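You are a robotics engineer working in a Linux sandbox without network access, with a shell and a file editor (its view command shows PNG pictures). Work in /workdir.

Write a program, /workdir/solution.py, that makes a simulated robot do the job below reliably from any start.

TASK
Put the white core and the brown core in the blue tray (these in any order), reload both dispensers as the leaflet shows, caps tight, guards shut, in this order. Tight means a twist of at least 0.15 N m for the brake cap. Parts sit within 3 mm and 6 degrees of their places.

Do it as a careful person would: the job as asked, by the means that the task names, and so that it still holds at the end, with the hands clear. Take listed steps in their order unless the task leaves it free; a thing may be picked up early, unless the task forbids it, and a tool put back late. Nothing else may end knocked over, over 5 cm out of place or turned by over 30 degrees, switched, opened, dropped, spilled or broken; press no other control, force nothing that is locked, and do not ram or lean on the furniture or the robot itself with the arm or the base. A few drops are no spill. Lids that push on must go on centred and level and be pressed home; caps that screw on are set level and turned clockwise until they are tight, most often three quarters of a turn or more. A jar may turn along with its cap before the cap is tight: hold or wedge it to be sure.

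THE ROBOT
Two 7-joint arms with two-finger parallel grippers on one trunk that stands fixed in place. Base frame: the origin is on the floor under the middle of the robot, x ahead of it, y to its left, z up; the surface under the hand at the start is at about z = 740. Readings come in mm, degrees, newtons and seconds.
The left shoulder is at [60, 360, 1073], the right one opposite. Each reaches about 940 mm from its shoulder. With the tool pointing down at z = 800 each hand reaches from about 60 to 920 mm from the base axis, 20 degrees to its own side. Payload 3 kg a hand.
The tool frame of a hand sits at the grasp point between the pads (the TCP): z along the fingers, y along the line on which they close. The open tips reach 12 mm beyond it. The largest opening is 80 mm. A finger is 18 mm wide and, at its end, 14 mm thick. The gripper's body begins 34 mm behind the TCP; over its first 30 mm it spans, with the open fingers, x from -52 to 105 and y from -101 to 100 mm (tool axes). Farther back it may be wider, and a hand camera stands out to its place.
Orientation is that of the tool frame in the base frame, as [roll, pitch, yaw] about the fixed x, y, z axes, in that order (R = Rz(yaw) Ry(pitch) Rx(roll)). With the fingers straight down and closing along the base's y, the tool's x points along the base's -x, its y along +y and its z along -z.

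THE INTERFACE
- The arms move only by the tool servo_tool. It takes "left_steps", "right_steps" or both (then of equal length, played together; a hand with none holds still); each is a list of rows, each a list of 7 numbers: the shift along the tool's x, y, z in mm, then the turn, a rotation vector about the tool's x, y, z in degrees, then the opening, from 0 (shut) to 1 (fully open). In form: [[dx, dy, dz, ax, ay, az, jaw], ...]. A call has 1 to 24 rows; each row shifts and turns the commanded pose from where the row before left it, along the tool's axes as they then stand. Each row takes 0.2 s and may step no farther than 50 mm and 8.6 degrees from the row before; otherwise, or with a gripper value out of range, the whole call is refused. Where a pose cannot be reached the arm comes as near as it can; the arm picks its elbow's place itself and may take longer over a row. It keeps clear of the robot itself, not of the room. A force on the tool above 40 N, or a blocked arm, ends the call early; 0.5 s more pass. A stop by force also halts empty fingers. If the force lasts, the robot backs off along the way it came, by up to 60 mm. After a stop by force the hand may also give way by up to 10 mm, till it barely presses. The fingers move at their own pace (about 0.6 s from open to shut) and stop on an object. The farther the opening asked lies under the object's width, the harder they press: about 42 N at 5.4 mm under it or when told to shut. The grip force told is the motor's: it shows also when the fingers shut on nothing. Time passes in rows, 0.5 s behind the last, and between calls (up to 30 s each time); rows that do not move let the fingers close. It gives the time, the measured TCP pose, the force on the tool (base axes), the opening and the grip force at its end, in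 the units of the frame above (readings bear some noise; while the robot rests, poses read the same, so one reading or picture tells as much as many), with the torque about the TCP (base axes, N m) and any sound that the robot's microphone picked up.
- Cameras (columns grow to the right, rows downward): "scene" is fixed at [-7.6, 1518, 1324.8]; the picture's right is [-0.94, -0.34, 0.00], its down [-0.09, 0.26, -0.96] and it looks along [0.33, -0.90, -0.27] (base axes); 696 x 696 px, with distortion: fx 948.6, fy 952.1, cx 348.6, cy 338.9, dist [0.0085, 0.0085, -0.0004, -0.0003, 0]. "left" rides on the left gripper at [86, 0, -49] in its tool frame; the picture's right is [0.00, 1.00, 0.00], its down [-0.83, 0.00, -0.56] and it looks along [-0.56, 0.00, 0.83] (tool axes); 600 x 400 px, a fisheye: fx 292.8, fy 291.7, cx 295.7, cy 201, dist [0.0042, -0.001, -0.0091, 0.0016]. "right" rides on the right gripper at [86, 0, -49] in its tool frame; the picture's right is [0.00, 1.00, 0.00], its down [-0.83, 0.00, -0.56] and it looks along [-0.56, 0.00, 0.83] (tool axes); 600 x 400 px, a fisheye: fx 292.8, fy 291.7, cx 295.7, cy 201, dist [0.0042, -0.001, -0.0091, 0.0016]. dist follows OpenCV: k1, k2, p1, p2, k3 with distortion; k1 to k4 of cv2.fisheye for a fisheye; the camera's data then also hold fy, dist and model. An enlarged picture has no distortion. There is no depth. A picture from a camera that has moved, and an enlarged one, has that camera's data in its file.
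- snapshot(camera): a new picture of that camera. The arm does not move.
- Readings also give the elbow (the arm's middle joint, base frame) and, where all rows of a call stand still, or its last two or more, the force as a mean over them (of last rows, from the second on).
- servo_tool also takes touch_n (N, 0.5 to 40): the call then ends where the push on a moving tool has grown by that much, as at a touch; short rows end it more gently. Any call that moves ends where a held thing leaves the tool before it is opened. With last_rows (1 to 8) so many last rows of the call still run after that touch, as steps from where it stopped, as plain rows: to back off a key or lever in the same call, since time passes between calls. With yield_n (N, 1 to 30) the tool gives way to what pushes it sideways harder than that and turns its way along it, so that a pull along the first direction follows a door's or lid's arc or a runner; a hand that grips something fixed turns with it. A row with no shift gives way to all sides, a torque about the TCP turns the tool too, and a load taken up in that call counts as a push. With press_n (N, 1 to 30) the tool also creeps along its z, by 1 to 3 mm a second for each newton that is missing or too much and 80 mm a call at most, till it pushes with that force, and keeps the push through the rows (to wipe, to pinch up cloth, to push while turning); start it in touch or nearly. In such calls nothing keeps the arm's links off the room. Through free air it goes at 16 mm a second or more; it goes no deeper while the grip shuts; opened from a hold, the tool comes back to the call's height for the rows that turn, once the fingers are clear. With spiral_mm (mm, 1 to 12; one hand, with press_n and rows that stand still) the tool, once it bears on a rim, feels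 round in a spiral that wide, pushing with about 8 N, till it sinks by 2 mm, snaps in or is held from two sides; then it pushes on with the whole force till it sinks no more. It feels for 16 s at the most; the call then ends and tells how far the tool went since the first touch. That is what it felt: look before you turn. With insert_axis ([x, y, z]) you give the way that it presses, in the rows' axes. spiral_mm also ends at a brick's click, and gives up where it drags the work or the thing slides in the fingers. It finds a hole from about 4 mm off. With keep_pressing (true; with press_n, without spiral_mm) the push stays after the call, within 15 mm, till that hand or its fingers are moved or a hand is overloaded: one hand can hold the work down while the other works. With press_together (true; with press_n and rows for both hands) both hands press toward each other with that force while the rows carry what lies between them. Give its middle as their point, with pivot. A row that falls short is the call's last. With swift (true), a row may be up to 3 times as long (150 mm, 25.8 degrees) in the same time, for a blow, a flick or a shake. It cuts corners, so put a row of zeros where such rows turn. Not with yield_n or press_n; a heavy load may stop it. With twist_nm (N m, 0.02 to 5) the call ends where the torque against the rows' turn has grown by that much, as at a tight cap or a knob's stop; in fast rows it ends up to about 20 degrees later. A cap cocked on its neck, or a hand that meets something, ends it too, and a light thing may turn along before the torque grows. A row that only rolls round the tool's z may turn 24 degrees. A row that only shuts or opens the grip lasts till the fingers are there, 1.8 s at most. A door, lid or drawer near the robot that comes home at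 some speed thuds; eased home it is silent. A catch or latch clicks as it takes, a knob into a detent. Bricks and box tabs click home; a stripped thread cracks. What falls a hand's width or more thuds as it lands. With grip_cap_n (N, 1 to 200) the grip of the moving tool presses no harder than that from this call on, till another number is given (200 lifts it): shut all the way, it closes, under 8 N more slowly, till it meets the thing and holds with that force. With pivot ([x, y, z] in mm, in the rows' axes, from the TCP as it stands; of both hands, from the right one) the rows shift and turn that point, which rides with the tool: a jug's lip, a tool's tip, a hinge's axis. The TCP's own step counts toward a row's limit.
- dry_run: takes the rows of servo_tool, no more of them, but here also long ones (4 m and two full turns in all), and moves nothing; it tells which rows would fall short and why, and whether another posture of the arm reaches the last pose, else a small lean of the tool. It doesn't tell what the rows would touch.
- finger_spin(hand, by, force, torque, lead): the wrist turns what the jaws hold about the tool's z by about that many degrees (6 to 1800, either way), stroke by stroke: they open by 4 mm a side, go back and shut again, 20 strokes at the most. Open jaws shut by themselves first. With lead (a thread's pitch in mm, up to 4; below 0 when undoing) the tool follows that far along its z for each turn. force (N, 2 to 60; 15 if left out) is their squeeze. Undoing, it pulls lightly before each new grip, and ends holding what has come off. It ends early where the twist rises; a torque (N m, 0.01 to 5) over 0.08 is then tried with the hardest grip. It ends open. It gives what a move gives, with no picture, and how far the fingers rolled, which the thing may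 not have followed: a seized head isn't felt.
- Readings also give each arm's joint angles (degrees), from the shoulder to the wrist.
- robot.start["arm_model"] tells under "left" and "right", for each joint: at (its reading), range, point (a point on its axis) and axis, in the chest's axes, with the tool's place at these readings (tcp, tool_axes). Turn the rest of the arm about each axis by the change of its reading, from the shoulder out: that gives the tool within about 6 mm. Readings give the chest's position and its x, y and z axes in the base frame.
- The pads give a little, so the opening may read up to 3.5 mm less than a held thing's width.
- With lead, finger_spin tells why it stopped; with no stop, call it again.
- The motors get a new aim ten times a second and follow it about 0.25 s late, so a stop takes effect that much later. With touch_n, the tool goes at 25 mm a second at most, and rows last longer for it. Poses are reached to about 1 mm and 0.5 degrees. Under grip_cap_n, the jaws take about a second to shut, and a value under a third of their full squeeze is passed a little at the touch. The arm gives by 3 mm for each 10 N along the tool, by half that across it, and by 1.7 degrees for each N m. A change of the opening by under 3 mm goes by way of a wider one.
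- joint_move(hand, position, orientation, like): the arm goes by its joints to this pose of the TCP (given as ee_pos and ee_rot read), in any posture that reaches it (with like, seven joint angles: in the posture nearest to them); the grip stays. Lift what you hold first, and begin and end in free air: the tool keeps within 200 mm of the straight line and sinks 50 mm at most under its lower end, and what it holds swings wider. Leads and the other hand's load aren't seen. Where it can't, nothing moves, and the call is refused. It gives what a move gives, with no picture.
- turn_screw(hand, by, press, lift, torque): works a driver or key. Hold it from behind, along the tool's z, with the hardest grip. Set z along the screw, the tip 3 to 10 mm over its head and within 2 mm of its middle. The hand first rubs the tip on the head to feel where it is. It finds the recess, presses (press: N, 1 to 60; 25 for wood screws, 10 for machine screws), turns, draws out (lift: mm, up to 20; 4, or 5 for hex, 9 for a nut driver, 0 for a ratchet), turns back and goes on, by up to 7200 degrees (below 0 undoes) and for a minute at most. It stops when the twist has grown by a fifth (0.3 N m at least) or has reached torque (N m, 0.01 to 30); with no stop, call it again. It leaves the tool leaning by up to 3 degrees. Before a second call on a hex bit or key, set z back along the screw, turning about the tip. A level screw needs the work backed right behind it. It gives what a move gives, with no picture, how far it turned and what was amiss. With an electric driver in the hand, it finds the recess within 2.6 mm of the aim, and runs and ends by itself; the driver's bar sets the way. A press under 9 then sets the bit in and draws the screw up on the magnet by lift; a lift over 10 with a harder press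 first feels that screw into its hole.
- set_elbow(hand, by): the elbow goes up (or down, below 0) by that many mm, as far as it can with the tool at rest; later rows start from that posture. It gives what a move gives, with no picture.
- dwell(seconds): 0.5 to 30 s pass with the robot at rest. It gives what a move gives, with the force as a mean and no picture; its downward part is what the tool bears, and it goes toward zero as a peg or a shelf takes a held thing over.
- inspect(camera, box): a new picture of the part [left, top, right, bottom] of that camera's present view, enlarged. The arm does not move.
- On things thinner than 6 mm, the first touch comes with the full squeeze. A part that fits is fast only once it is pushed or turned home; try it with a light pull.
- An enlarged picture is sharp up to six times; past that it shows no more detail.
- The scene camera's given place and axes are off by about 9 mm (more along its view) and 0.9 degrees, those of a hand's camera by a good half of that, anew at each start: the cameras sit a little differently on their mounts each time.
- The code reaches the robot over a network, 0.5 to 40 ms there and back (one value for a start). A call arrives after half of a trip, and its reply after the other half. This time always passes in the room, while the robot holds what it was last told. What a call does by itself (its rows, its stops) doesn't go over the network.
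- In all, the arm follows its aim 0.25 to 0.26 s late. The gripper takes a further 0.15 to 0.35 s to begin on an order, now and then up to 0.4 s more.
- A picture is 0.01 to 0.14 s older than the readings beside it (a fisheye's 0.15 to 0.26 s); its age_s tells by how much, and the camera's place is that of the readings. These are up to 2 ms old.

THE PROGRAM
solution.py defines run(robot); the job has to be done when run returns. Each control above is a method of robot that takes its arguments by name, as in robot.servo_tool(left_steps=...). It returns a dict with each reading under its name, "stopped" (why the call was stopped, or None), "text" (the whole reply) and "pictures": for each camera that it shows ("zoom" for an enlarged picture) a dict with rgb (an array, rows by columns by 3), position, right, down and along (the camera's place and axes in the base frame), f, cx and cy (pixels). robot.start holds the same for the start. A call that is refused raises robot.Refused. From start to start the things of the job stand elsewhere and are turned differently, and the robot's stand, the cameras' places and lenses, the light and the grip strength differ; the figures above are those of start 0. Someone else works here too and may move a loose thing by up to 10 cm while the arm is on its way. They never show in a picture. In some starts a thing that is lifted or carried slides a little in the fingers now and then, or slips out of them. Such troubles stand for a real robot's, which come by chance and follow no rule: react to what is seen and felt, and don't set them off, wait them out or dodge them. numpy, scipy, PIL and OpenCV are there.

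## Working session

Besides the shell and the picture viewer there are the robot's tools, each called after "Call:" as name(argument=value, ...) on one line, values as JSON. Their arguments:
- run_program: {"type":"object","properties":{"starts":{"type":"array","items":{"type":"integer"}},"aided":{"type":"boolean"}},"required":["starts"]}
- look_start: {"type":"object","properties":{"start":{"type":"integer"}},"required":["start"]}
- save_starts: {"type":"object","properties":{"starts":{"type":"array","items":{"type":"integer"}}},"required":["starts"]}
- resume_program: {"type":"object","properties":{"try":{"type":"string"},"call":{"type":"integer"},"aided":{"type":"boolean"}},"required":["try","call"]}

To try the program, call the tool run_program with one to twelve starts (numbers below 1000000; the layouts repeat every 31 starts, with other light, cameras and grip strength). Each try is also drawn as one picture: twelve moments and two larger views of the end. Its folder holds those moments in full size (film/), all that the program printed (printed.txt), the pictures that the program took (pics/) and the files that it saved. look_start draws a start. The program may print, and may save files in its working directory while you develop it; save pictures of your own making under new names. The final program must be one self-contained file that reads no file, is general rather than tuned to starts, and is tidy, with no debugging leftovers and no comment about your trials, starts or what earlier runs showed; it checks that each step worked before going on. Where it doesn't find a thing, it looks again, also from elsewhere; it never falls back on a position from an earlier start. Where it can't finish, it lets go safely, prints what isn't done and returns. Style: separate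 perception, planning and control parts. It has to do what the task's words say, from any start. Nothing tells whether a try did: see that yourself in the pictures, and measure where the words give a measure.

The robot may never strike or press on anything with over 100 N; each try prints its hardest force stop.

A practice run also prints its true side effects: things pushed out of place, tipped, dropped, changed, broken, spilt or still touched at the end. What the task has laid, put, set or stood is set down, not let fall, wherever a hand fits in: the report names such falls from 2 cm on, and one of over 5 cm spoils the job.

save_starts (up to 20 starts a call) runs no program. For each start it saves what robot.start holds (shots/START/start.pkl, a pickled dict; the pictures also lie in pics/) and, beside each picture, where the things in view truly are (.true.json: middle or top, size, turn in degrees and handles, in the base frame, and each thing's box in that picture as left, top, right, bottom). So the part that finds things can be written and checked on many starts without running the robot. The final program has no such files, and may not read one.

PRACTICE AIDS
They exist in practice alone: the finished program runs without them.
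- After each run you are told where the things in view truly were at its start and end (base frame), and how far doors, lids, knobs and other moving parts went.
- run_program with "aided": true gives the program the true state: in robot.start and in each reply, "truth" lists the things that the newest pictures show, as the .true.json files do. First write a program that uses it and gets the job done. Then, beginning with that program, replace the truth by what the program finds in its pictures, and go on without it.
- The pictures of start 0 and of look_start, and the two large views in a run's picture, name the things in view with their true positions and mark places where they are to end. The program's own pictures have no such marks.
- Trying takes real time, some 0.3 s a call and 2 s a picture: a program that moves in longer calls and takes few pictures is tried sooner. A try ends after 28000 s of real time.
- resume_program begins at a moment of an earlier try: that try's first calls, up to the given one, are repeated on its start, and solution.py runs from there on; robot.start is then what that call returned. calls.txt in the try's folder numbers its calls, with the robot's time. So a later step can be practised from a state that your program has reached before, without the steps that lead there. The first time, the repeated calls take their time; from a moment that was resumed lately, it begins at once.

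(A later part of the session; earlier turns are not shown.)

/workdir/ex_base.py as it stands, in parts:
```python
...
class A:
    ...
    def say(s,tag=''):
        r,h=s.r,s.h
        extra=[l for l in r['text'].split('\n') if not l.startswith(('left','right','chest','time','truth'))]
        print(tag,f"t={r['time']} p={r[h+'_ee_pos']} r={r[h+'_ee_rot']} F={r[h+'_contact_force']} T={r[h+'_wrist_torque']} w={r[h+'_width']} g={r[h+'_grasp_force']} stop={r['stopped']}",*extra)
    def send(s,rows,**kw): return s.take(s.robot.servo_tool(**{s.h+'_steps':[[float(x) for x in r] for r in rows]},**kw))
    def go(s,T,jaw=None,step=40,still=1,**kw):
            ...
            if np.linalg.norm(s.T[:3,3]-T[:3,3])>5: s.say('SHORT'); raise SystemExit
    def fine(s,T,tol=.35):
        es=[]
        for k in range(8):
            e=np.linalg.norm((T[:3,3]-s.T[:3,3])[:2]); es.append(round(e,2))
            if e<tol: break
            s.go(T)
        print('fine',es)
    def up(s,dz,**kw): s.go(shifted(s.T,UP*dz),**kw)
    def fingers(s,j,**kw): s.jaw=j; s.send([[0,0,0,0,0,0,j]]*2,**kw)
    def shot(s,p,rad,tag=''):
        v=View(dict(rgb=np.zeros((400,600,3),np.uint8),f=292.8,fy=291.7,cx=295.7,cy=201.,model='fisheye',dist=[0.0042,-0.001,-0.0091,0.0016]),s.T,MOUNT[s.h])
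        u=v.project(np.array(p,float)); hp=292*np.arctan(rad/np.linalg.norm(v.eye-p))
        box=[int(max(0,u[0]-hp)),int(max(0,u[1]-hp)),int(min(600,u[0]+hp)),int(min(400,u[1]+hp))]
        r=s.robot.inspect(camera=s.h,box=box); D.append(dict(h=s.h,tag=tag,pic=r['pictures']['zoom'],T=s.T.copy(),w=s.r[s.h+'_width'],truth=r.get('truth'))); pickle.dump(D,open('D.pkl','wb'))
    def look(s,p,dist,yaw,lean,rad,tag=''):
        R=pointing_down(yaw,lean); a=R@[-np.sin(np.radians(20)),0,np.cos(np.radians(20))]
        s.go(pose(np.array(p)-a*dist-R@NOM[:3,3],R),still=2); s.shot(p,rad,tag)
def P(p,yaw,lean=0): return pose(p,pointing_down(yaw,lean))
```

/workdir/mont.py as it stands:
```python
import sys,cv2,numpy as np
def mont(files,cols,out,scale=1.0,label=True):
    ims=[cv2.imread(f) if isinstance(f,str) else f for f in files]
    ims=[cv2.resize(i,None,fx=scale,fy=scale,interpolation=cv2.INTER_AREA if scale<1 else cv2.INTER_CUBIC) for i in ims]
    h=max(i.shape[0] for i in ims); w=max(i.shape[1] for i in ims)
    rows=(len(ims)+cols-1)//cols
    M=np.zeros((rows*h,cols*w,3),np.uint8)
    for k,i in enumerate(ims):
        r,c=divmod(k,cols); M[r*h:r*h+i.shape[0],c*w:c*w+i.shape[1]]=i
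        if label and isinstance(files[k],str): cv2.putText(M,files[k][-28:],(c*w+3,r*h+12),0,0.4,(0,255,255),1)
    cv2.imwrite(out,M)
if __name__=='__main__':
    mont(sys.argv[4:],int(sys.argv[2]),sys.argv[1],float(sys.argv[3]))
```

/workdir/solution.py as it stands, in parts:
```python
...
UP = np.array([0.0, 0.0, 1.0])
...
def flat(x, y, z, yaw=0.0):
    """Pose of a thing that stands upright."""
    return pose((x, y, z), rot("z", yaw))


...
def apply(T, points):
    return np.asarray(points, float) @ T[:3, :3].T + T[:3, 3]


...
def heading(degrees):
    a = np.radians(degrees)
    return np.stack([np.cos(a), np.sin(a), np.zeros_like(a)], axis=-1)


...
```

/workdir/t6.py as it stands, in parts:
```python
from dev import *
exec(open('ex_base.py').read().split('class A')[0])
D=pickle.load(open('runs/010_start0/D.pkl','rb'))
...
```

View /workdir/v/a.png

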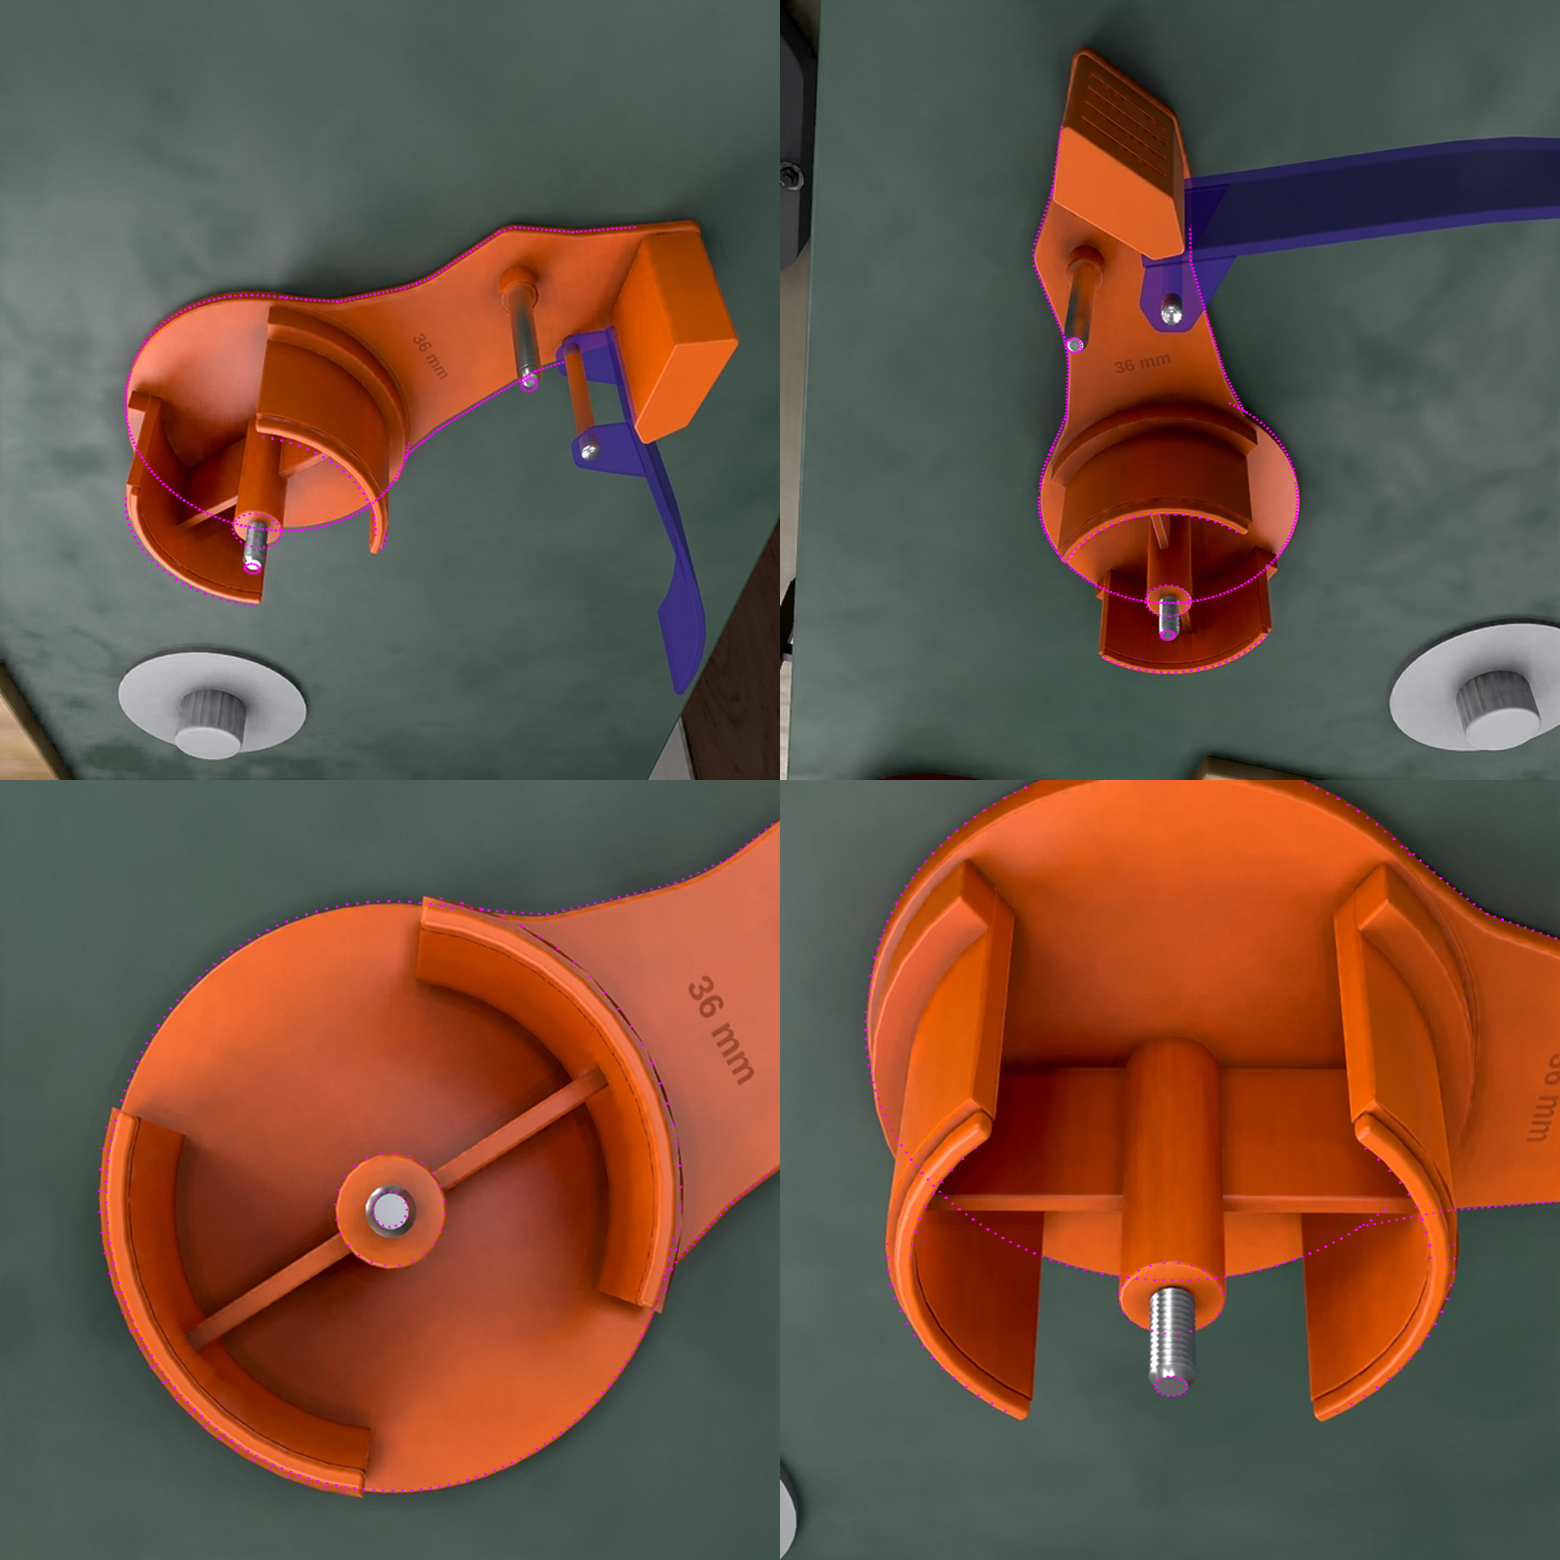

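```bash
cd /workdir; head -20 runs/010_start0/calls.txt | cut -c1-150; python3 - <<'E'
s=open('ex_base.py').read()
s=s.replace("if not l.startswith(('left','right','chest','time','truth'))]","if not l.startswith(('left','right','chest','time','truth','stopped'))]").replace("stop={r['stopped']}","stop={r['stopped'] and r['stopped'][:70]}").replace("es.append(round(e,2))","es.append(round(float(e),2))")
s=s.replace("def fine(s,T,tol=.35)","def fine(s,T,tol=.5)")
s+='''
def pick(H,g,yaw,jaw,lift,hover=50,tag=''):
    H.go(P(g+UP*max(lift,hover),yaw),jaw=jaw); H.go(P(g+UP*hover,yaw)); H.fine(P(g+UP*hover,yaw),.7)
    H.go(P(g,yaw),touch_n=4); H.fingers(0); H.say('grip '+tag); H.up(lift,step=20)
def put(H,g,yaw,jaw,lift,hover=15,tag='',touch=4):
    H.go(P(g+UP*lift,yaw)); H.go(P(g+UP*hover,yaw)); H.fine(P(g+UP*hover,yaw))
    H.go(P(g-UP*3,yaw),touch_n=touch,step=4); print('  left',H.T[:3,3]-g); H.fingers(jaw); H.up(lift)
'''
open('ex_base.py','w').write(s)
E
cat > ex.py <<'E'
def run(robot):
    L,R=A(robot,'left'),A(robot,'right')
    L.go(P([450,400,1000],0))
    c=np.array([715.6,-44.5,780.2])
    pick(R,c+heading(-90.)*40.2,0,.2,80,tag='white')
    tray=np.array([644,-443,772.])
    put(R,tray+heading(-86.)*(-52+40.2),4,.16,90)
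    hub=np.array([441,-454,740.]); 
    R.look(hub+UP*40,230,0,20,110,'teal with core')
    pick(R,hub+heading(189.)*40.2+UP*40,99,.2,90,tag='brown')
    put(R,tray+heading(-86.)*48+heading(-86.+45)*40.2,49,.16,90)
    R.look(tray,260,0,20,130,'tray')
    c=apply(flat(*hub,99),[40,-10,25])
    for yaw,lean,dist in ((0,20,260),(70,-10,260),(-70,-10,260)): R.look(c,dist,yaw,lean,100,'teal')
    pick(R,hub+UP*40,99,.3,90,tag='teal')
    R.shot(R.T[:3,3]-UP*15,90,'held teal')
    put(R,np.array([643.2,-134.55,792.2]),0,.3,90,touch=5)
    R.look([690,-150,770],260,0,10,110,'placed')
    R.go(P([450,-400,1000],0))
    hub=np.array([520.36,263.17,740])
    pick(L,hub+UP*40,122.35-180,.3,90,tag='orange')
    L.go(P([600,200,870],-120))
    put(L,np.array([643.2,55.3,792.2]),180,.3,90,touch=5)
    L.look([690,40,770],260,-90,0,110,'placed')
    L.look([690,40,770],260,0,10,110,'placed')
    L.look([850,-83,850],400,-20,50,300,'leaflet')
E
cat src/*.py ex_base.py ex.py > solution.py
```

```text
1 1.7 s servo_tool
2 4.1 s servo_tool
3 7.2 s servo_tool
4 8.6 s servo_tool
5 10.1 s servo_tool
6 12.6 s servo_tool
7 13.8 s servo_tool
8 15.0 s servo_tool
9 16.2 s servo_tool
10 17.5 s servo_tool
11 20.6 s servo_tool
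12 22.9 s servo_tool
13 23.0 s inspect
14 25.1 s servo_tool
15 25.2 s inspect
16 27.9 s servo_tool
17 27.9 s inspect
18 32.5 s servo_tool
19 32.5 s inspect
20 35.3 s servo_tool
```

Call:
resume_program(try="010_start0", call=10, aided=true)

```text
start 0: the program ran to its end; ended at 57 s after 23 calls; force stops 0; side effects: spent core is still touched; picture: runs/011_start0/film.png
truly, at the start (base frame, mm): white core middle [520.0, 263.0, 770.0], turned -128.0 degrees; scrap tray top [644.0, -443.0, 744.0], turned -86.0 degrees; brown core middle [441.0, -454.0, 770.0], turned -81.0 degrees; orange hand dispenser middle [496.0, 302.0, 770.0], turned 32.0 degrees; pressure roller middle [562.0, 32.0, 748.0], turned 88.0 degrees; yellow refill roll middle [504.0, -150.0, 757.0], turned 90.0 degrees; teal hand dispenser middle [434.0, -409.0, 770.0], turned 9.0 degrees; pressure roller middle [459.0, -239.0, 772.0], turned -68.0 degrees; red refill roll middle [485.0, 11.0, 757.0], turned -81.0 degrees; brake cap middle [823.0, 240.0, 751.0], turned 174.0 degrees; brake cap middle [684.0, 218.0, 751.0], turned 122.0 degrees; teal hand dispenser guard middle [506.0, -345.0, 770.0], turned to 70.0 degrees (shut 14.0, open 70.0); blue tray middle [644.0, -443.0, 755.0], turned -86.0 degrees; orange hand dispenser guard middle [539.0, 389.0, 770.0], turned to 70.0 degrees (shut 14.0, open 70.0); leaflet middle [890.0, -83.0, 873.0], turned -90.0 degrees
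truly, at the end (base frame, mm): white core middle [640.0, -394.0, 762.0], turned -66.0 degrees; scrap tray top [645.0, -443.0, 744.0], turned -86.0 degrees; brown core middle [708.0, -546.0, 788.0], turned -130.0 degrees; orange hand dispenser middle [496.0, 301.0, 770.0], turned 32.0 degrees; pressure roller middle [562.0, 32.0, 748.0], turned 88.0 degrees; yellow refill roll middle [504.0, -150.0, 757.0], turned 90.0 degrees; teal hand dispenser middle [433.0, -408.0, 770.0], turned 9.0 degrees; pressure roller middle [459.0, -239.0, 772.0], turned -68.0 degrees; red refill roll middle [485.0, 11.0, 757.0], turned -81.0 degrees; brake cap middle [823.0, 240.0, 751.0], turned 174.0 degrees; brake cap middle [684.0, 218.0, 751.0], turned 122.0 degrees; blue tray middle [645.0, -443.0, 755.0], turned -86.0 degrees; end stop middle [635.0, -760.0, 773.0], turned -90.0 degrees; orange hand dispenser guard middle [539.0, 388.0, 770.0], turned to 70.0 degrees (shut 14.0, open 70.0); teal hand dispenser guard middle [505.0, -345.0, 770.0], turned to 70.0 degrees (shut 14.0, open 70.0); steel roller middle [660.0, -900.0, 763.0], turned 0.0 degrees
truly, parts that move: teal hand dispenser guard turns from 14 (shut) to 70 (open) degrees: 70 at the start, 70 to 70 on the way, 70 at the end; orange hand dispenser guard turns from 14 (shut) to 70 (open) degrees: 70 at the start, 70 to 70 on the way, 70 at the end
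fine [2.28, 1.58, 0.92, 0.61]
grip white t=32.0 p=[715.7, -84.6, 780.1] r=[179.9, 0.3, 179.9] F=[0.3, 0.4, 0.4] T=[0.03, 0.04, -0.02] w=4.5 g=42.1 stop=None
fine [0.25]
STOP t=39.0 p=[643.0, -432.8, 772.5] r=[-179.9, -0.1, -176.0] F=[1.0, -0.2, -1.0] T=[0.02, 0.0, 0.0] w=4.7 g=41.8 stop=stopped in row 6 (right hand): the force on the tool changed by as muc
  left [-0.18 -1.57  0.5 ]
fine [0.61]
grip brown t=52.1 p=[399.3, -459.1, 779.7] r=[179.9, 0.1, -81.1] F=[0.8, -0.5, 1.0] T=[0.03, -0.09, 0.0] w=4.4 g=41.8 stop=None
SHORT t=57.3 p=[677.8, -519.1, 796.8] r=[-179.7, 0.3, -131.1] F=[-5.8, 2.0, 19.2] T=[-0.05, -0.01, -0.01] w=4.4 g=41.9 stop=None
```

```bash
cd /workdir; sed -i 's/pick(R,hub+heading(189.)\*40.2+UP\*40,99,/pick(R,hub+heading(189.)*40.2+UP*40,-81,/' ex.py; cat src/*.py ex_base.py ex.py > solution.py
```

```text
(no output)
```

Call:
resume_program(try="010_start0", call=10, aided=true)

```text
start 0: the program ran to its end; ended at 141 s after 76 calls; force stops 0; side effects: none; picture: runs/012_start0/film.png
truly, at the start (base frame, mm): white core middle [520.0, 263.0, 770.0], turned -128.0 degrees; scrap tray top [644.0, -443.0, 744.0], turned -86.0 degrees; brown core middle [441.0, -454.0, 770.0], turned -81.0 degrees; orange hand dispenser middle [496.0, 302.0, 770.0], turned 32.0 degrees; pressure roller middle [562.0, 32.0, 748.0], turned 88.0 degrees; yellow refill roll middle [504.0, -150.0, 757.0], turned 90.0 degrees; teal hand dispenser middle [434.0, -409.0, 770.0], turned 9.0 degrees; pressure roller middle [459.0, -239.0, 772.0], turned -68.0 degrees; red refill roll middle [485.0, 11.0, 757.0], turned -81.0 degrees; brake cap middle [823.0, 240.0, 751.0], turned 174.0 degrees; brake cap middle [684.0, 218.0,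 751.0], turned 122.0 degrees; teal hand dispenser guard middle [506.0, -345.0, 770.0], turned to 70.0 degrees (shut 14.0, open 70.0); blue tray middle [644.0, -443.0, 755.0], turned -86.0 degrees; orange hand dispenser guard middle [539.0, 389.0, 770.0], turned to 70.0 degrees (shut 14.0, open 70.0); leaflet middle [890.0, -83.0, 873.0], turned -90.0 degrees
truly, at the end (base frame, mm): white core middle [641.0, -394.0, 762.0], turned -66.0 degrees; scrap tray top [644.0, -443.0, 744.0], turned -86.0 degrees; brown core middle [648.0, -491.0, 762.0], turned 49.0 degrees; orange hand dispenser middle [506.0, 241.0, 770.0], turned 39.0 degrees; pressure roller middle [562.0, 32.0, 748.0], turned 88.0 degrees; yellow refill roll middle [504.0, -150.0, 757.0], turned 90.0 degrees; teal hand dispenser middle [688.0, -134.0, 782.0], turned -90.0 degrees; pressure roller middle [459.0, -239.0, 772.0], turned -68.0 degrees; red refill roll middle [485.0, 11.0, 757.0], turned -81.0 degrees; brake cap middle [823.0, 240.0, 751.0], turned 174.0 degrees; brake cap middle [684.0, 218.0, 751.0], turned 122.0 degrees; leaflet middle [890.0, -83.0, 873.0], turned -90.0 degrees; teal hand dispenser guard middle [749.0, -214.0, 782.0], turned to 79.0 degrees (shut 14.0, open 70.0); blue tray middle [644.0, -443.0, 755.0], turned -86.0 degrees; orange hand dispenser guard middle [537.0, 333.0, 770.0], turned to 70.7 degrees (shut 14.0, open 70.0); light switch rocker middle [983.0, 300.0, 1193.0], turned to 7.0 degrees (shut -7.0, open 7.0)
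truly, parts that move: teal hand dispenser guard turns from 14 (shut) to 70 (open) degrees: 70 at the start, 69.9 to 79 on the way, 79 at the end; orange hand dispenser guard turns from 14 (shut) to 70 (open) degrees: 70 at the start, 69.9 to 70.8 on the way, 70.7 at the end; light switch rocker turns from -7 (shut) to 7 (open) degrees: 7 at the start, 7 to 7 on the way, 7 at the end
fine [2.55, 1.28, 1.3, 0.5]
grip white t=32.0 p=[716.0, -85.2, 779.9] r=[-180.0, -0.1, -179.9] F=[0.6, 0.6, 0.8] T=[0.07, 0.01, 0.0] w=4.7 g=41.3 stop=None
fine [1.14, 0.15]
STOP t=40.0 p=[644.1, -433.4, 771.8] r=[179.8, 0.1, -176.1] F=[0.2, 0.8, 0.5] T=[0.02, 0.01, -0.03] w=4.8 g=42.3 stop=stopped in row 6 (right hand): the force on the tool changed by as muc
  left [ 0.92 -2.17 -0.2 ]
fine [0.85, 0.99, 0.85, 0.74, 0.49]
grip brown t=56.6 p=[401.2, -460.3, 780.7] r=[-179.8, 0.3, 99.0] F=[0.4, 0.6, 0.9] T=[-0.02, -0.16, 0.0] w=4.8 g=42.0 stop=None
fine [1.41, 0.33]
STOP t=66.3 p=[677.8, -517.4, 772.9] r=[180.0, -0.2, -131.2] F=[0.2, -0.4, 0.6] T=[0.04, 0.01, 0.01] w=4.9 g=42.2 stop=stopped in row 6 (right hand): the force on the tool changed by as muc
  left [ 0.11 -0.14  0.9 ]
fine [1.33, 0.98, 0.32]
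grip teal t=93.1 p=[441.3, -453.7, 779.3] r=[-179.9, -0.2, -80.9] F=[0.3, 0.6, 0.9] T=[-0.1, 0.01, -0.01] w=13.4 g=42.4 stop=None
fine [2.23, 0.39]
  left [-0.5   0.35 -0.9 ]
fine [1.61, 1.35, 0.47]
grip orange t=120.0 p=[521.0, 263.5, 779.8] r=[-179.7, 0.4, 122.2] F=[0.2, -0.2, -0.2] T=[0.02, 0.03, 0.0] w=13.4 g=41.6 stop=None
STOP t=121.9 p=[522.0, 261.8, 871.2] r=[-179.9, 0.2, 122.3] F=[0.3, 0.3, -0.8] T=[-0.02, 0.0, -0.01] w=0.0 g=32.4 stop=stopped in row 6 (left hand): the held thing left the tool; the comman
fine [1.79, 0.2]
  left [ 1.  -0.1 -3.2]
SHORT t=140.7 p=[738.0, 29.8, 968.1] r=[179.5, -11.8, 179.4] F=[-0.2, 0.3, -0.5] T=[-0.02, -0.01, -0.02] w=24.0 g=0.0 stop=None
```

View /workdir/runs/012_start0/film.png

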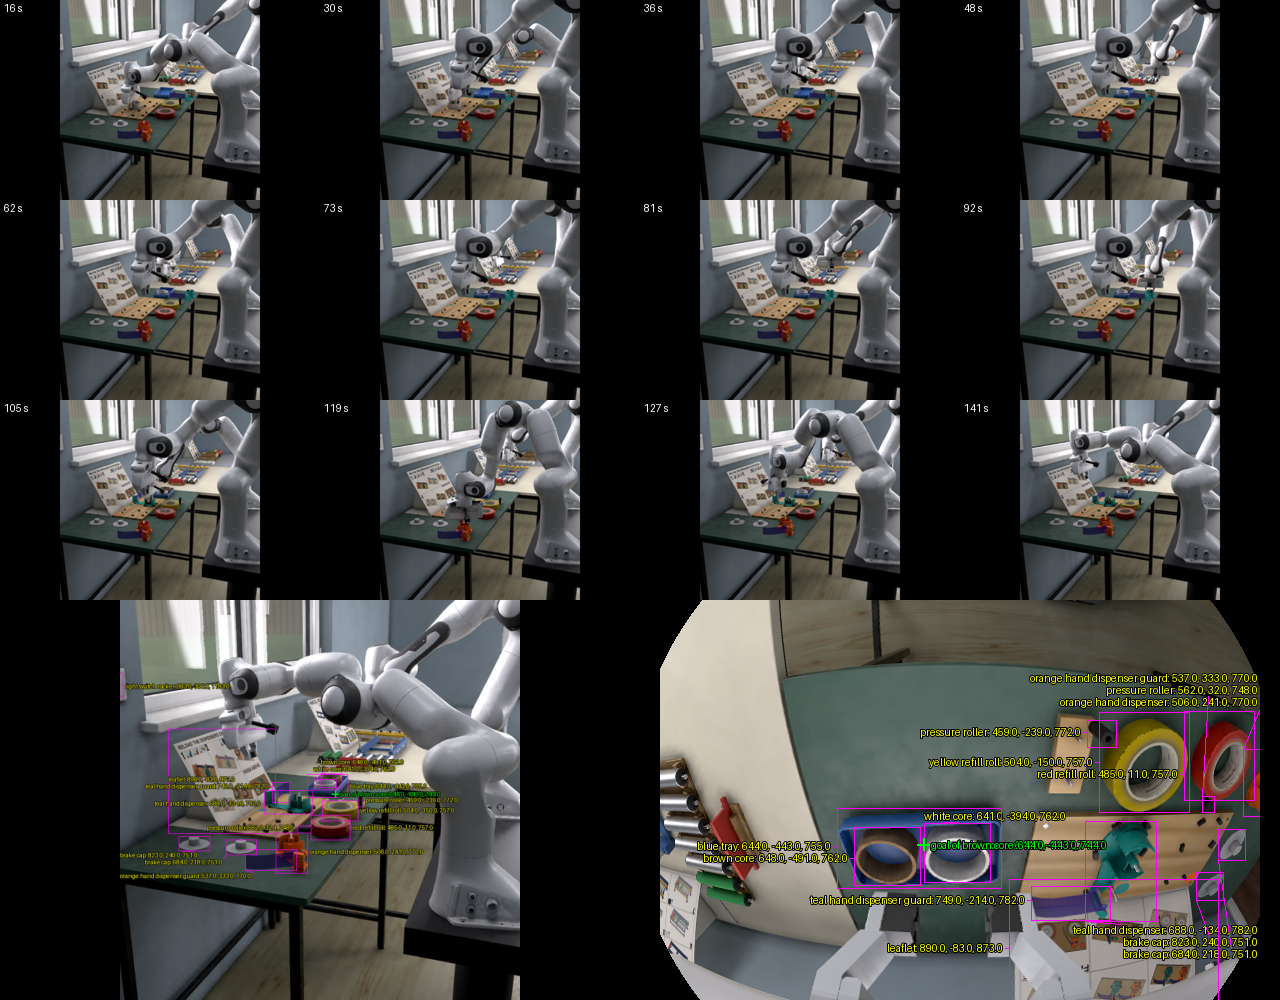

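```bash
cd /workdir; python3 mont.py v/a.png 4 0.7 $(ls runs/012_start0/pics/*zoom.png); sed -n 55,76p runs/012_start0/calls.txt | tr '\n' ';'; ls runs/012_start0/film
```

```text
55 91.8 s servo_tool;56 93.1 s servo_tool;57 94.9 s servo_tool;58 94.9 s inspect;59 99.0 s servo_tool;60 100.3 s servo_tool;61 102.0 s servo_tool;62 103.7 s servo_tool;63 105.1 s servo_tool;64 106.4 s servo_tool;65 108.0 s servo_tool;66 108.0 s inspect;67 110.9 s servo_tool;68 113.3 s servo_tool;69 114.2 s servo_tool;70 115.1 s servo_tool;71 116.1 s servo_tool;72 118.8 s servo_tool;73 120.0 s servo_tool;74 121.9 s servo_tool;75 124.2 s servo_tool;76 126.5 s servo_tool;00_16s.png
01_30s.png
02_36s.png
03_48s.png
04_62s.png
05_73s.png
06_81s.png
07_92s.png
08_105s.png
09_119s.png
10_127s.png
11_141s.png
```

View /workdir/v/a.png

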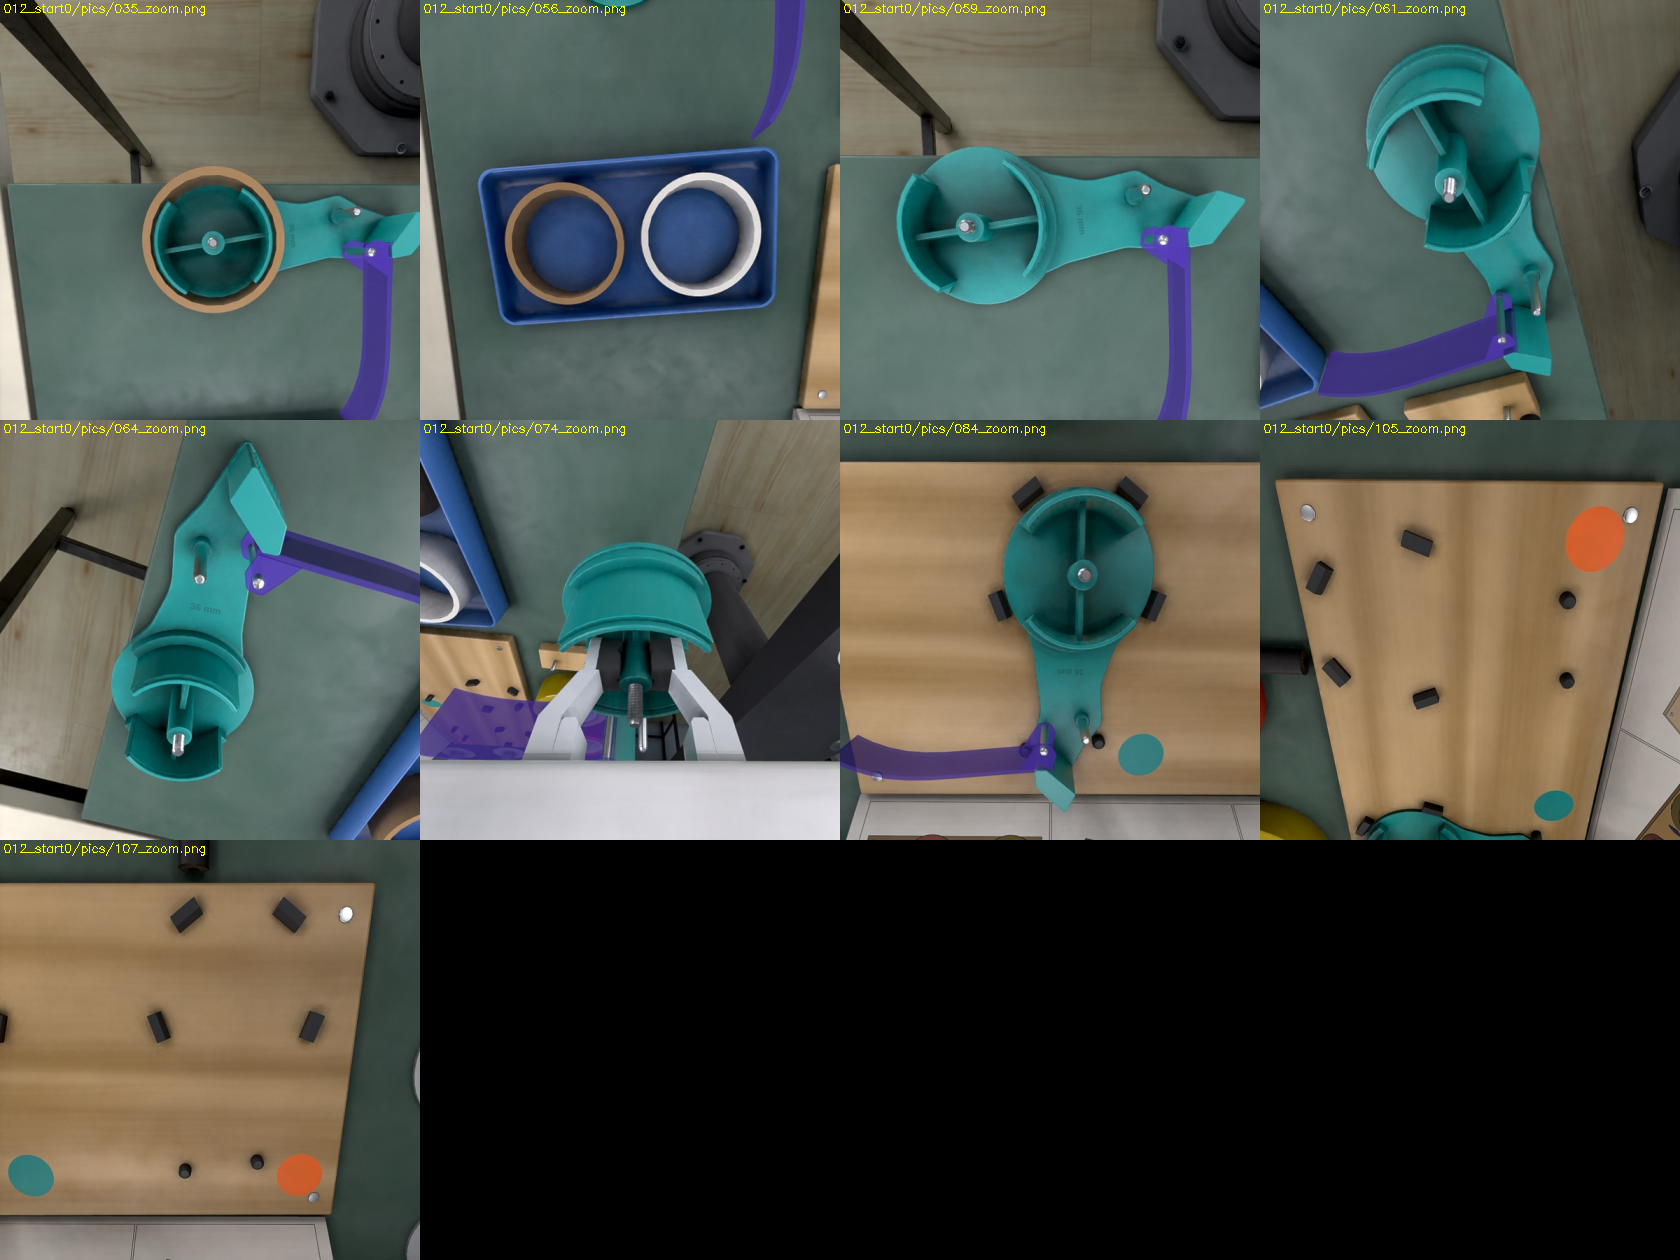

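```bash
cd /workdir; cat > ex.py <<'E'
def run(robot):
    L,R=A(robot,'left'),A(robot,'right')
    hub=np.array([520.36,263.17,740])
    pick(L,hub+UP*40,122.35-180,.3,90,tag='orange')
    L.say('lifted')
    L.go(P([600,200,870],-120))
    put(L,np.array([643.2,55.3,792.2]),180,.3,90,touch=5)
    L.look([690,40,770],260,-90,0,110,'placed')
    L.look([690,40,770],260,0,10,110,'placed')
    L.look([850,-83,850],450,-20,50,300,'leaflet')
    L.go(P([450,400,1000],0))
    R.look([850,-83,850],450,20,50,300,'leaflet')
    H=flat(643.2,-134.55,752.2,0); pin=apply(H,[86.8,3.56,0])
    R.look(pin+UP*45,170,0,20,45,'pin'); R.look(pin+UP*45,170,-55,0,45,'pin')
    g=np.array([459.25,-238.45,783.])
    R.look(g,170,0,20,45,'roller'); R.look(g,170,-55,0,45,'roller')
    R.go(P(g+UP*30,-55),jaw=.35); R.shot(g,40,'hover roller')
    pick(R,g,-55,.35,70,30,tag='roller'); R.shot(R.T[:3,3]-UP*12,35,'held roller')
    q=pin+UP*41
    R.go(P(q+UP*70,-55)); R.go(P(q+UP*38,-55)); R.fine(P(q+UP*38,-55),.4); R.shot(R.T[:3,3]-UP*20,40,'over pin'); R.say('over')
    R.go(P(q+UP*28,-55),touch_n=3,step=2); R.say('entered')
    R.go(P(q-UP*3,-55),touch_n=5,step=4); R.say('down'); print(R.T[:3,3]-q)
    R.shot(R.T[:3,3]-UP*20,40,'on pin')
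E
cat src/*.py ex_base.py ex.py > solution.py
```

```text
(no output)
```

Call:
resume_program(try="012_start0", call=67, aided=true)

```text
start 0: the program ran to its end; ended at 140 s after 18 calls; force stops 0; side effects: none; picture: runs/013_start0/film.png
truly, at the start (base frame, mm): white core middle [520.0, 263.0, 770.0], turned -128.0 degrees; scrap tray top [644.0, -443.0, 744.0], turned -86.0 degrees; brown core middle [441.0, -454.0, 770.0], turned -81.0 degrees; orange hand dispenser middle [496.0, 302.0, 770.0], turned 32.0 degrees; pressure roller middle [562.0, 32.0, 748.0], turned 88.0 degrees; yellow refill roll middle [504.0, -150.0, 757.0], turned 90.0 degrees; teal hand dispenser middle [434.0, -409.0, 770.0], turned 9.0 degrees; pressure roller middle [459.0, -239.0, 772.0], turned -68.0 degrees; red refill roll middle [485.0, 11.0, 757.0], turned -81.0 degrees; brake cap middle [823.0, 240.0, 751.0], turned 174.0 degrees; brake cap middle [684.0, 218.0, 751.0], turned 122.0 degrees; teal hand dispenser guard middle [506.0, -345.0, 770.0], turned to 70.0 degrees (shut 14.0, open 70.0); blue tray middle [644.0, -443.0, 755.0], turned -86.0 degrees; orange hand dispenser guard middle [539.0, 389.0, 770.0], turned to 70.0 degrees (shut 14.0, open 70.0); leaflet middle [890.0, -83.0, 873.0], turned -90.0 degrees
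truly, at the end (base frame, mm): white core middle [641.0, -394.0, 762.0], turned -66.0 degrees; scrap tray top [644.0, -443.0, 744.0], turned -86.0 degrees; brown core middle [648.0, -491.0, 762.0], turned 49.0 degrees; orange hand dispenser middle [688.0, 54.0, 782.0], turned -90.0 degrees; pressure roller middle [562.0, 32.0, 748.0], turned 88.0 degrees; yellow refill roll middle [504.0, -150.0, 757.0], turned 90.0 degrees; teal hand dispenser middle [688.0, -134.0, 782.0], turned -90.0 degrees; pressure roller middle [459.0, -239.0, 772.0], turned -68.0 degrees; red refill roll middle [485.0, 11.0, 757.0], turned -81.0 degrees; brake cap middle [823.0, 240.0, 751.0], turned 174.0 degrees; brake cap middle [684.0, 218.0, 751.0], turned 122.0 degrees; orange hand dispenser guard middle [743.0, -28.0, 782.0], turned to 73.8 degrees (shut 14.0, open 70.0); leaflet middle [890.0, -83.0, 873.0], turned -90.0 degrees; teal hand dispenser guard middle [749.0, -214.0, 782.0], turned to 79.0 degrees (shut 14.0, open 70.0); blue tray middle [644.0, -443.0, 755.0], turned -86.0 degrees; light switch rocker middle [983.0, 300.0, 1193.0], turned to 7.0 degrees (shut -7.0, open 7.0)
truly, parts that move: teal hand dispenser guard turns from 14 (shut) to 70 (open) degrees: 70 at the start, 69.9 to 79 on the way, 79 at the end; orange hand dispenser guard turns from 14 (shut) to 70 (open) degrees: 70 at the start, 70 to 73.9 on the way, 73.8 at the end; light switch rocker turns from -7 (shut) to 7 (open) degrees: 7 at the start, 7 to 7 on the way, 7 at the end
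fine [0.37]
grip orange t=118.2 p=[519.5, 263.2, 780.0] r=[179.8, 0.1, 122.4] F=[-0.2, 0.4, 0.3] T=[0.01, -0.08, 0.0] w=13.2 g=42.3 stop=None
lifted t=119.9 p=[520.7, 263.5, 869.7] r=[179.8, 0.2, 122.5] F=[-0.9, 0.4, -1.0] T=[-0.06, -0.02, 0.04] w=13.2 g=42.0 stop=None
fine [1.25, 0.82, 0.41]
STOP t=129.4 p=[643.6, 54.8, 791.9] r=[-180.0, 0.0, 0.0] F=[1.1, -0.3, 0.0] T=[0.01, 0.04, 0.07] w=13.2 g=42.1 stop=stopped in row 6 (left hand): the force on the tool changed by as much
  left [ 0.4 -0.5 -0.3]
SHORT t=140.1 p=[739.8, 29.3, 972.4] r=[179.5, -12.0, 179.1] F=[0.3, 0.6, -0.1] T=[0.0, 0.03, 0.0] w=24.4 g=0.1 stop=None
```

```bash
cd /workdir; tail -5 runs/013_start0/calls.txt; python3 - <<'E'
s=open('ex.py').read()
a=s.index("    hub=np.array([520.36"); b=s.index("    H=flat(")
s=s[:a]+"""    L.go(P([560,60,980],0,50),jaw=1,still=2); L.shot([850,-83,850],300,'leaflet')
    L.go(P([450,400,1000],0))
    R.go(P([560,-200,980],0,50),jaw=1,still=2); R.shot([850,-83,850],300,'leaflet')
"""+s[b:]
open('ex.py','w').write(s)
E
cat src/*.py ex_base.py ex.py > solution.py
```

```text
81 135.4 s servo_tool
82 135.4 s inspect
83 138.8 s servo_tool
84 138.8 s inspect
85 140.1 s servo_tool
```

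Call:
resume_program(try="013_start0", call=84, aided=true)

```text
start 0: the program ran to its end; ended at 148 s after 6 calls; force stops 0; side effects: none; picture: runs/014_start0/film.png
truly, at the start (base frame, mm): white core middle [520.0, 263.0, 770.0], turned -128.0 degrees; scrap tray top [644.0, -443.0, 744.0], turned -86.0 degrees; brown core middle [441.0, -454.0, 770.0], turned -81.0 degrees; orange hand dispenser middle [496.0, 302.0, 770.0], turned 32.0 degrees; pressure roller middle [562.0, 32.0, 748.0], turned 88.0 degrees; yellow refill roll middle [504.0, -150.0, 757.0], turned 90.0 degrees; teal hand dispenser middle [434.0, -409.0, 770.0], turned 9.0 degrees; pressure roller middle [459.0, -239.0, 772.0], turned -68.0 degrees; red refill roll middle [485.0, 11.0, 757.0], turned -81.0 degrees; brake cap middle [823.0, 240.0, 751.0], turned 174.0 degrees; brake cap middle [684.0, 218.0, 751.0], turned 122.0 degrees; teal hand dispenser guard middle [506.0, -345.0, 770.0], turned to 70.0 degrees (shut 14.0, open 70.0); blue tray middle [644.0, -443.0, 755.0], turned -86.0 degrees; orange hand dispenser guard middle [539.0, 389.0, 770.0], turned to 70.0 degrees (shut 14.0, open 70.0); leaflet middle [890.0, -83.0, 873.0], turned -90.0 degrees
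truly, at the end (base frame, mm): white core middle [641.0, -394.0, 762.0], turned -66.0 degrees; scrap tray top [644.0, -443.0, 744.0], turned -86.0 degrees; brown core middle [648.0, -491.0, 762.0], turned 49.0 degrees; orange hand dispenser middle [693.0, 55.0, 786.0], turned -88.0 degrees; pressure roller middle [562.0, 32.0, 748.0], turned 88.0 degrees; yellow refill roll middle [504.0, -150.0, 757.0], turned 90.0 degrees; teal hand dispenser middle [688.0, -134.0, 782.0], turned -90.0 degrees; pressure roller middle [459.0, -239.0, 772.0], turned -68.0 degrees; red refill roll middle [485.0, 11.0, 757.0], turned -81.0 degrees; brake cap middle [823.0, 240.0, 751.0], turned 174.0 degrees; brake cap middle [684.0, 218.0, 751.0], turned 122.0 degrees; teal hand dispenser guard middle [749.0, -214.0, 782.0], turned to 79.0 degrees (shut 14.0, open 70.0); orange hand dispenser guard middle [754.0, -24.0, 790.0], turned to 76.4 degrees (shut 14.0, open 70.0); leaflet middle [890.0, -83.0, 873.0], turned -90.0 degrees; blue tray middle [644.0, -443.0, 755.0], turned -86.0 degrees
truly, parts that move: teal hand dispenser guard turns from 14 (shut) to 70 (open) degrees: 70 at the start, 70 to 79 on the way, 79 at the end; orange hand dispenser guard turns from 14 (shut) to 70 (open) degrees: 70 at the start, 70 to 76.4 on the way, 76.4 at the end; light switch rocker turns from -7 (shut) to 7 (open) degrees: 7 at the start, 7 to 7 on the way, 7 at the end
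SHORT t=147.6 p=[727.1, -153.9, 918.4] r=[-179.9, -28.8, 179.8] F=[0.2, -0.5, -0.3] T=[0.01, 0.01, 0.04] w=80.1 g=0.2 stop=None
```

```bash
cd /workdir; cat > ex.py <<'E'
def run(robot):
    L,R=A(robot,'left'),A(robot,'right')
    L.go(P([560,60,980],0,-20),jaw=1,still=2); L.shot([850,-83,850],300,'leaflet')
    L.look([690,40,770],240,-30,0,110,'unseated')
    L.go(P([450,400,1000],0))
    R.go(P([560,-200,980],0,-20),jaw=1,still=2); R.shot([850,-83,850],300,'leaflet')
    H=flat(643.2,-134.55,752.2,0); pin=apply(H,[86.8,3.56,0])
    R.look(pin+UP*45,190,0,0,45,'pin'); R.look(pin+UP*45,190,-70,0,45,'pin'); R.look(pin+UP*45,190,70,0,45,'pin')
    g=np.array([459.25,-238.45,783.])
    R.look(g,170,0,20,45,'roller'); R.look(g,170,-55,0,45,'roller')
    R.go(P(g+UP*30,-55),jaw=.35); R.shot(g,40,'hover roller')
    pick(R,g,-55,.35,70,30,tag='roller'); R.shot(R.T[:3,3]-UP*12,35,'held roller')
    q=pin+UP*41
    R.go(P(q+UP*70,-55)); R.go(P(q+UP*38,-55)); R.fine(P(q+UP*38,-55),.4); R.shot(R.T[:3,3]-UP*20,40,'over pin'); R.say('over')
    R.go(P(q+UP*28,-55),touch_n=3,step=2); R.say('entered')
    R.go(P(q-UP*3,-55),touch_n=5,step=4); R.say('down'); print(R.T[:3,3]-q)
    R.shot(R.T[:3,3]-UP*20,40,'on pin')
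E
cat src/*.py ex_base.py ex.py > solution.py
```

```text
(no output)
```

Call:
resume_program(try="013_start0", call=84, aided=true)

```text
start 0: the program ran to its end; ended at 181 s after 33 calls; force stops 0; side effects: press roller is still touched; picture: runs/015_start0/film.png
truly, at the start (base frame, mm): white core middle [520.0, 263.0, 770.0], turned -128.0 degrees; scrap tray top [644.0, -443.0, 744.0], turned -86.0 degrees; brown core middle [441.0, -454.0, 770.0], turned -81.0 degrees; orange hand dispenser middle [496.0, 302.0, 770.0], turned 32.0 degrees; pressure roller middle [562.0, 32.0, 748.0], turned 88.0 degrees; yellow refill roll middle [504.0, -150.0, 757.0], turned 90.0 degrees; teal hand dispenser middle [434.0, -409.0, 770.0], turned 9.0 degrees; pressure roller middle [459.0, -239.0, 772.0], turned -68.0 degrees; red refill roll middle [485.0, 11.0, 757.0], turned -81.0 degrees; brake cap middle [823.0, 240.0, 751.0], turned 174.0 degrees; brake cap middle [684.0, 218.0, 751.0], turned 122.0 degrees; teal hand dispenser guard middle [506.0, -345.0, 770.0], turned to 70.0 degrees (shut 14.0, open 70.0); blue tray middle [644.0, -443.0, 755.0], turned -86.0 degrees; orange hand dispenser guard middle [539.0, 389.0, 770.0], turned to 70.0 degrees (shut 14.0, open 70.0); leaflet middle [890.0, -83.0, 873.0], turned -90.0 degrees
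truly, at the end (base frame, mm): white core middle [641.0, -394.0, 762.0], turned -66.0 degrees; scrap tray top [644.0, -443.0, 744.0], turned -86.0 degrees; brown core middle [648.0, -491.0, 762.0], turned 49.0 degrees; orange hand dispenser middle [693.0, 55.0, 786.0], turned -88.0 degrees; pressure roller middle [562.0, 32.0, 748.0], turned 88.0 degrees; yellow refill roll middle [504.0, -150.0, 757.0], turned 90.0 degrees; teal hand dispenser middle [689.0, -135.0, 782.0], turned -90.0 degrees; pressure roller middle [730.0, -132.0, 782.0], turned -69.0 degrees; red refill roll middle [485.0, 11.0, 757.0], turned -81.0 degrees; brake cap middle [823.0, 240.0, 751.0], turned 174.0 degrees; brake cap middle [684.0, 218.0, 751.0], turned 122.0 degrees; teal hand dispenser guard middle [749.0, -216.0, 782.0], turned to 79.3 degrees (shut 14.0, open 70.0); orange hand dispenser guard middle [754.0, -24.0, 790.0], turned to 76.4 degrees (shut 14.0, open 70.0); leaflet middle [890.0, -83.0, 873.0], turned -90.0 degrees; blue tray middle [644.0, -443.0, 755.0], turned -86.0 degrees
truly, parts that move: teal hand dispenser guard turns from 14 (shut) to 70 (open) degrees: 70 at the start, 70 to 79.3 on the way, 79.3 at the end; orange hand dispenser guard turns from 14 (shut) to 70 (open) degrees: 70 at the start, 70 to 76.4 on the way, 76.4 at the end; light switch rocker turns from -7 (shut) to 7 (open) degrees: 7 at the start, 7 to 7 on the way, 7 at the end
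fine [1.45, 0.6]
grip roller t=170.7 p=[458.7, -238.8, 782.4] r=[-179.9, 0.0, 125.0] F=[0.7, 0.2, 0.1] T=[0.03, -0.01, 0.04] w=15.7 g=41.8 stop=None
fine [1.4, 0.37]
over t=176.5 p=[730.3, -131.2, 830.7] r=[180.0, 0.0, 125.0] F=[1.0, -0.7, -0.1] T=[-0.01, 0.02, -0.01] w=15.7 g=42.4 stop=None
entered t=178.3 p=[730.7, -129.9, 820.6] r=[180.0, 0.0, 125.0] F=[-0.7, -0.3, -0.2] T=[-0.02, 0.02, -0.03] w=15.7 g=41.9 stop=None
STOP t=180.7 p=[730.2, -131.4, 791.9] r=[180.0, 0.0, 125.0] F=[0.6, 0.6, -0.1] T=[0.05, 0.02, 0.02] w=15.7 g=41.7 stop=stopped in row 9 (right hand): the force on the tool changed by as muc
down t=180.7 p=[730.2, -131.4, 791.9] r=[180.0, 0.0, 125.0] F=[0.6, 0.6, -0.1] T=[0.05, 0.02, 0.02] w=15.7 g=41.7 stop=stopped in row 9 (right hand): the force on the tool changed by as muc
[ 0.2  -0.41 -1.3 ]
```

```bash
cd /workdir; python3 mont.py v/a.png 4 0.7 $(ls runs/015_start0/pics/*zoom.png); tail -2 runs/015_start0/calls.txt; cat > ex.py <<'E'
def run(robot):
    L,R=A(robot,'left'),A(robot,'right')
    R.fingers(.3); R.up(70)
    H=flat(643.2,-134.55,752.2,0); pin=apply(H,[86.8,3.56,0]); hub=H[:3,3]
    R.look(hub+[40,0,30],240,0,10,100,'roller on')
    c=np.array([484.9,10.8,740.])
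    R.look(c+UP*30,230,0,20,90,'roll')
    g=c+heading(90.)*49+UP*28
    R.go(P(g+UP*50,0),jaw=.42); R.shot(c+UP*30,90,'hover roll')
    pick(R,g,0,.42,90,tag='roll'); R.say('held'); R.shot(R.T[:3,3]+[0,-49,0],80,'held roll')
    q=hub+heading(90.)*48.5+UP*40
    R.go(P(q+UP*70,0)); R.go(P(q+UP*55,0)); R.go(P(q+UP*40,0)); R.fine(P(q+UP*40,0)); R.shot(R.T[:3,3]+[0,-49,-20],80,'over hub')
    R.go(P(q-UP*3,0),touch_n=6,step=4); R.say('down'); print(R.T[:3,3]-q)
    R.fingers(.36); R.up(80)
    R.look(hub+[40,0,30],240,0,10,100,'roll on')
    R.go(P([450,-400,1000],0))
    c=np.array([683.8,217.8,740.])
    L.look(c+UP*20,200,0,10,60,'cap')
    pick(L,c+UP*16.5,0,.5,100,tag='cap'); L.shot(L.T[:3,3]-UP*5,60,'held cap')
    q=hub+UP*(61+16.5)
    L.go(P(q+UP*40,-20)); L.go(P(q+UP*8,-20)); L.fine(P(q+UP*8,-20)); L.shot(L.T[:3,3]-UP*15,70,'over stud')
    L.go(P(q-UP*18,-20),touch_n=4,step=2); L.say('down'); print(L.T[:3,3]-q)
    L.shot(L.T[:3,3]-UP*15,70,'on stud')
E
cat src/*.py ex_base.py ex.py > solution.py
```

```text
116 180.7 s servo_tool
117 180.7 s inspect
```

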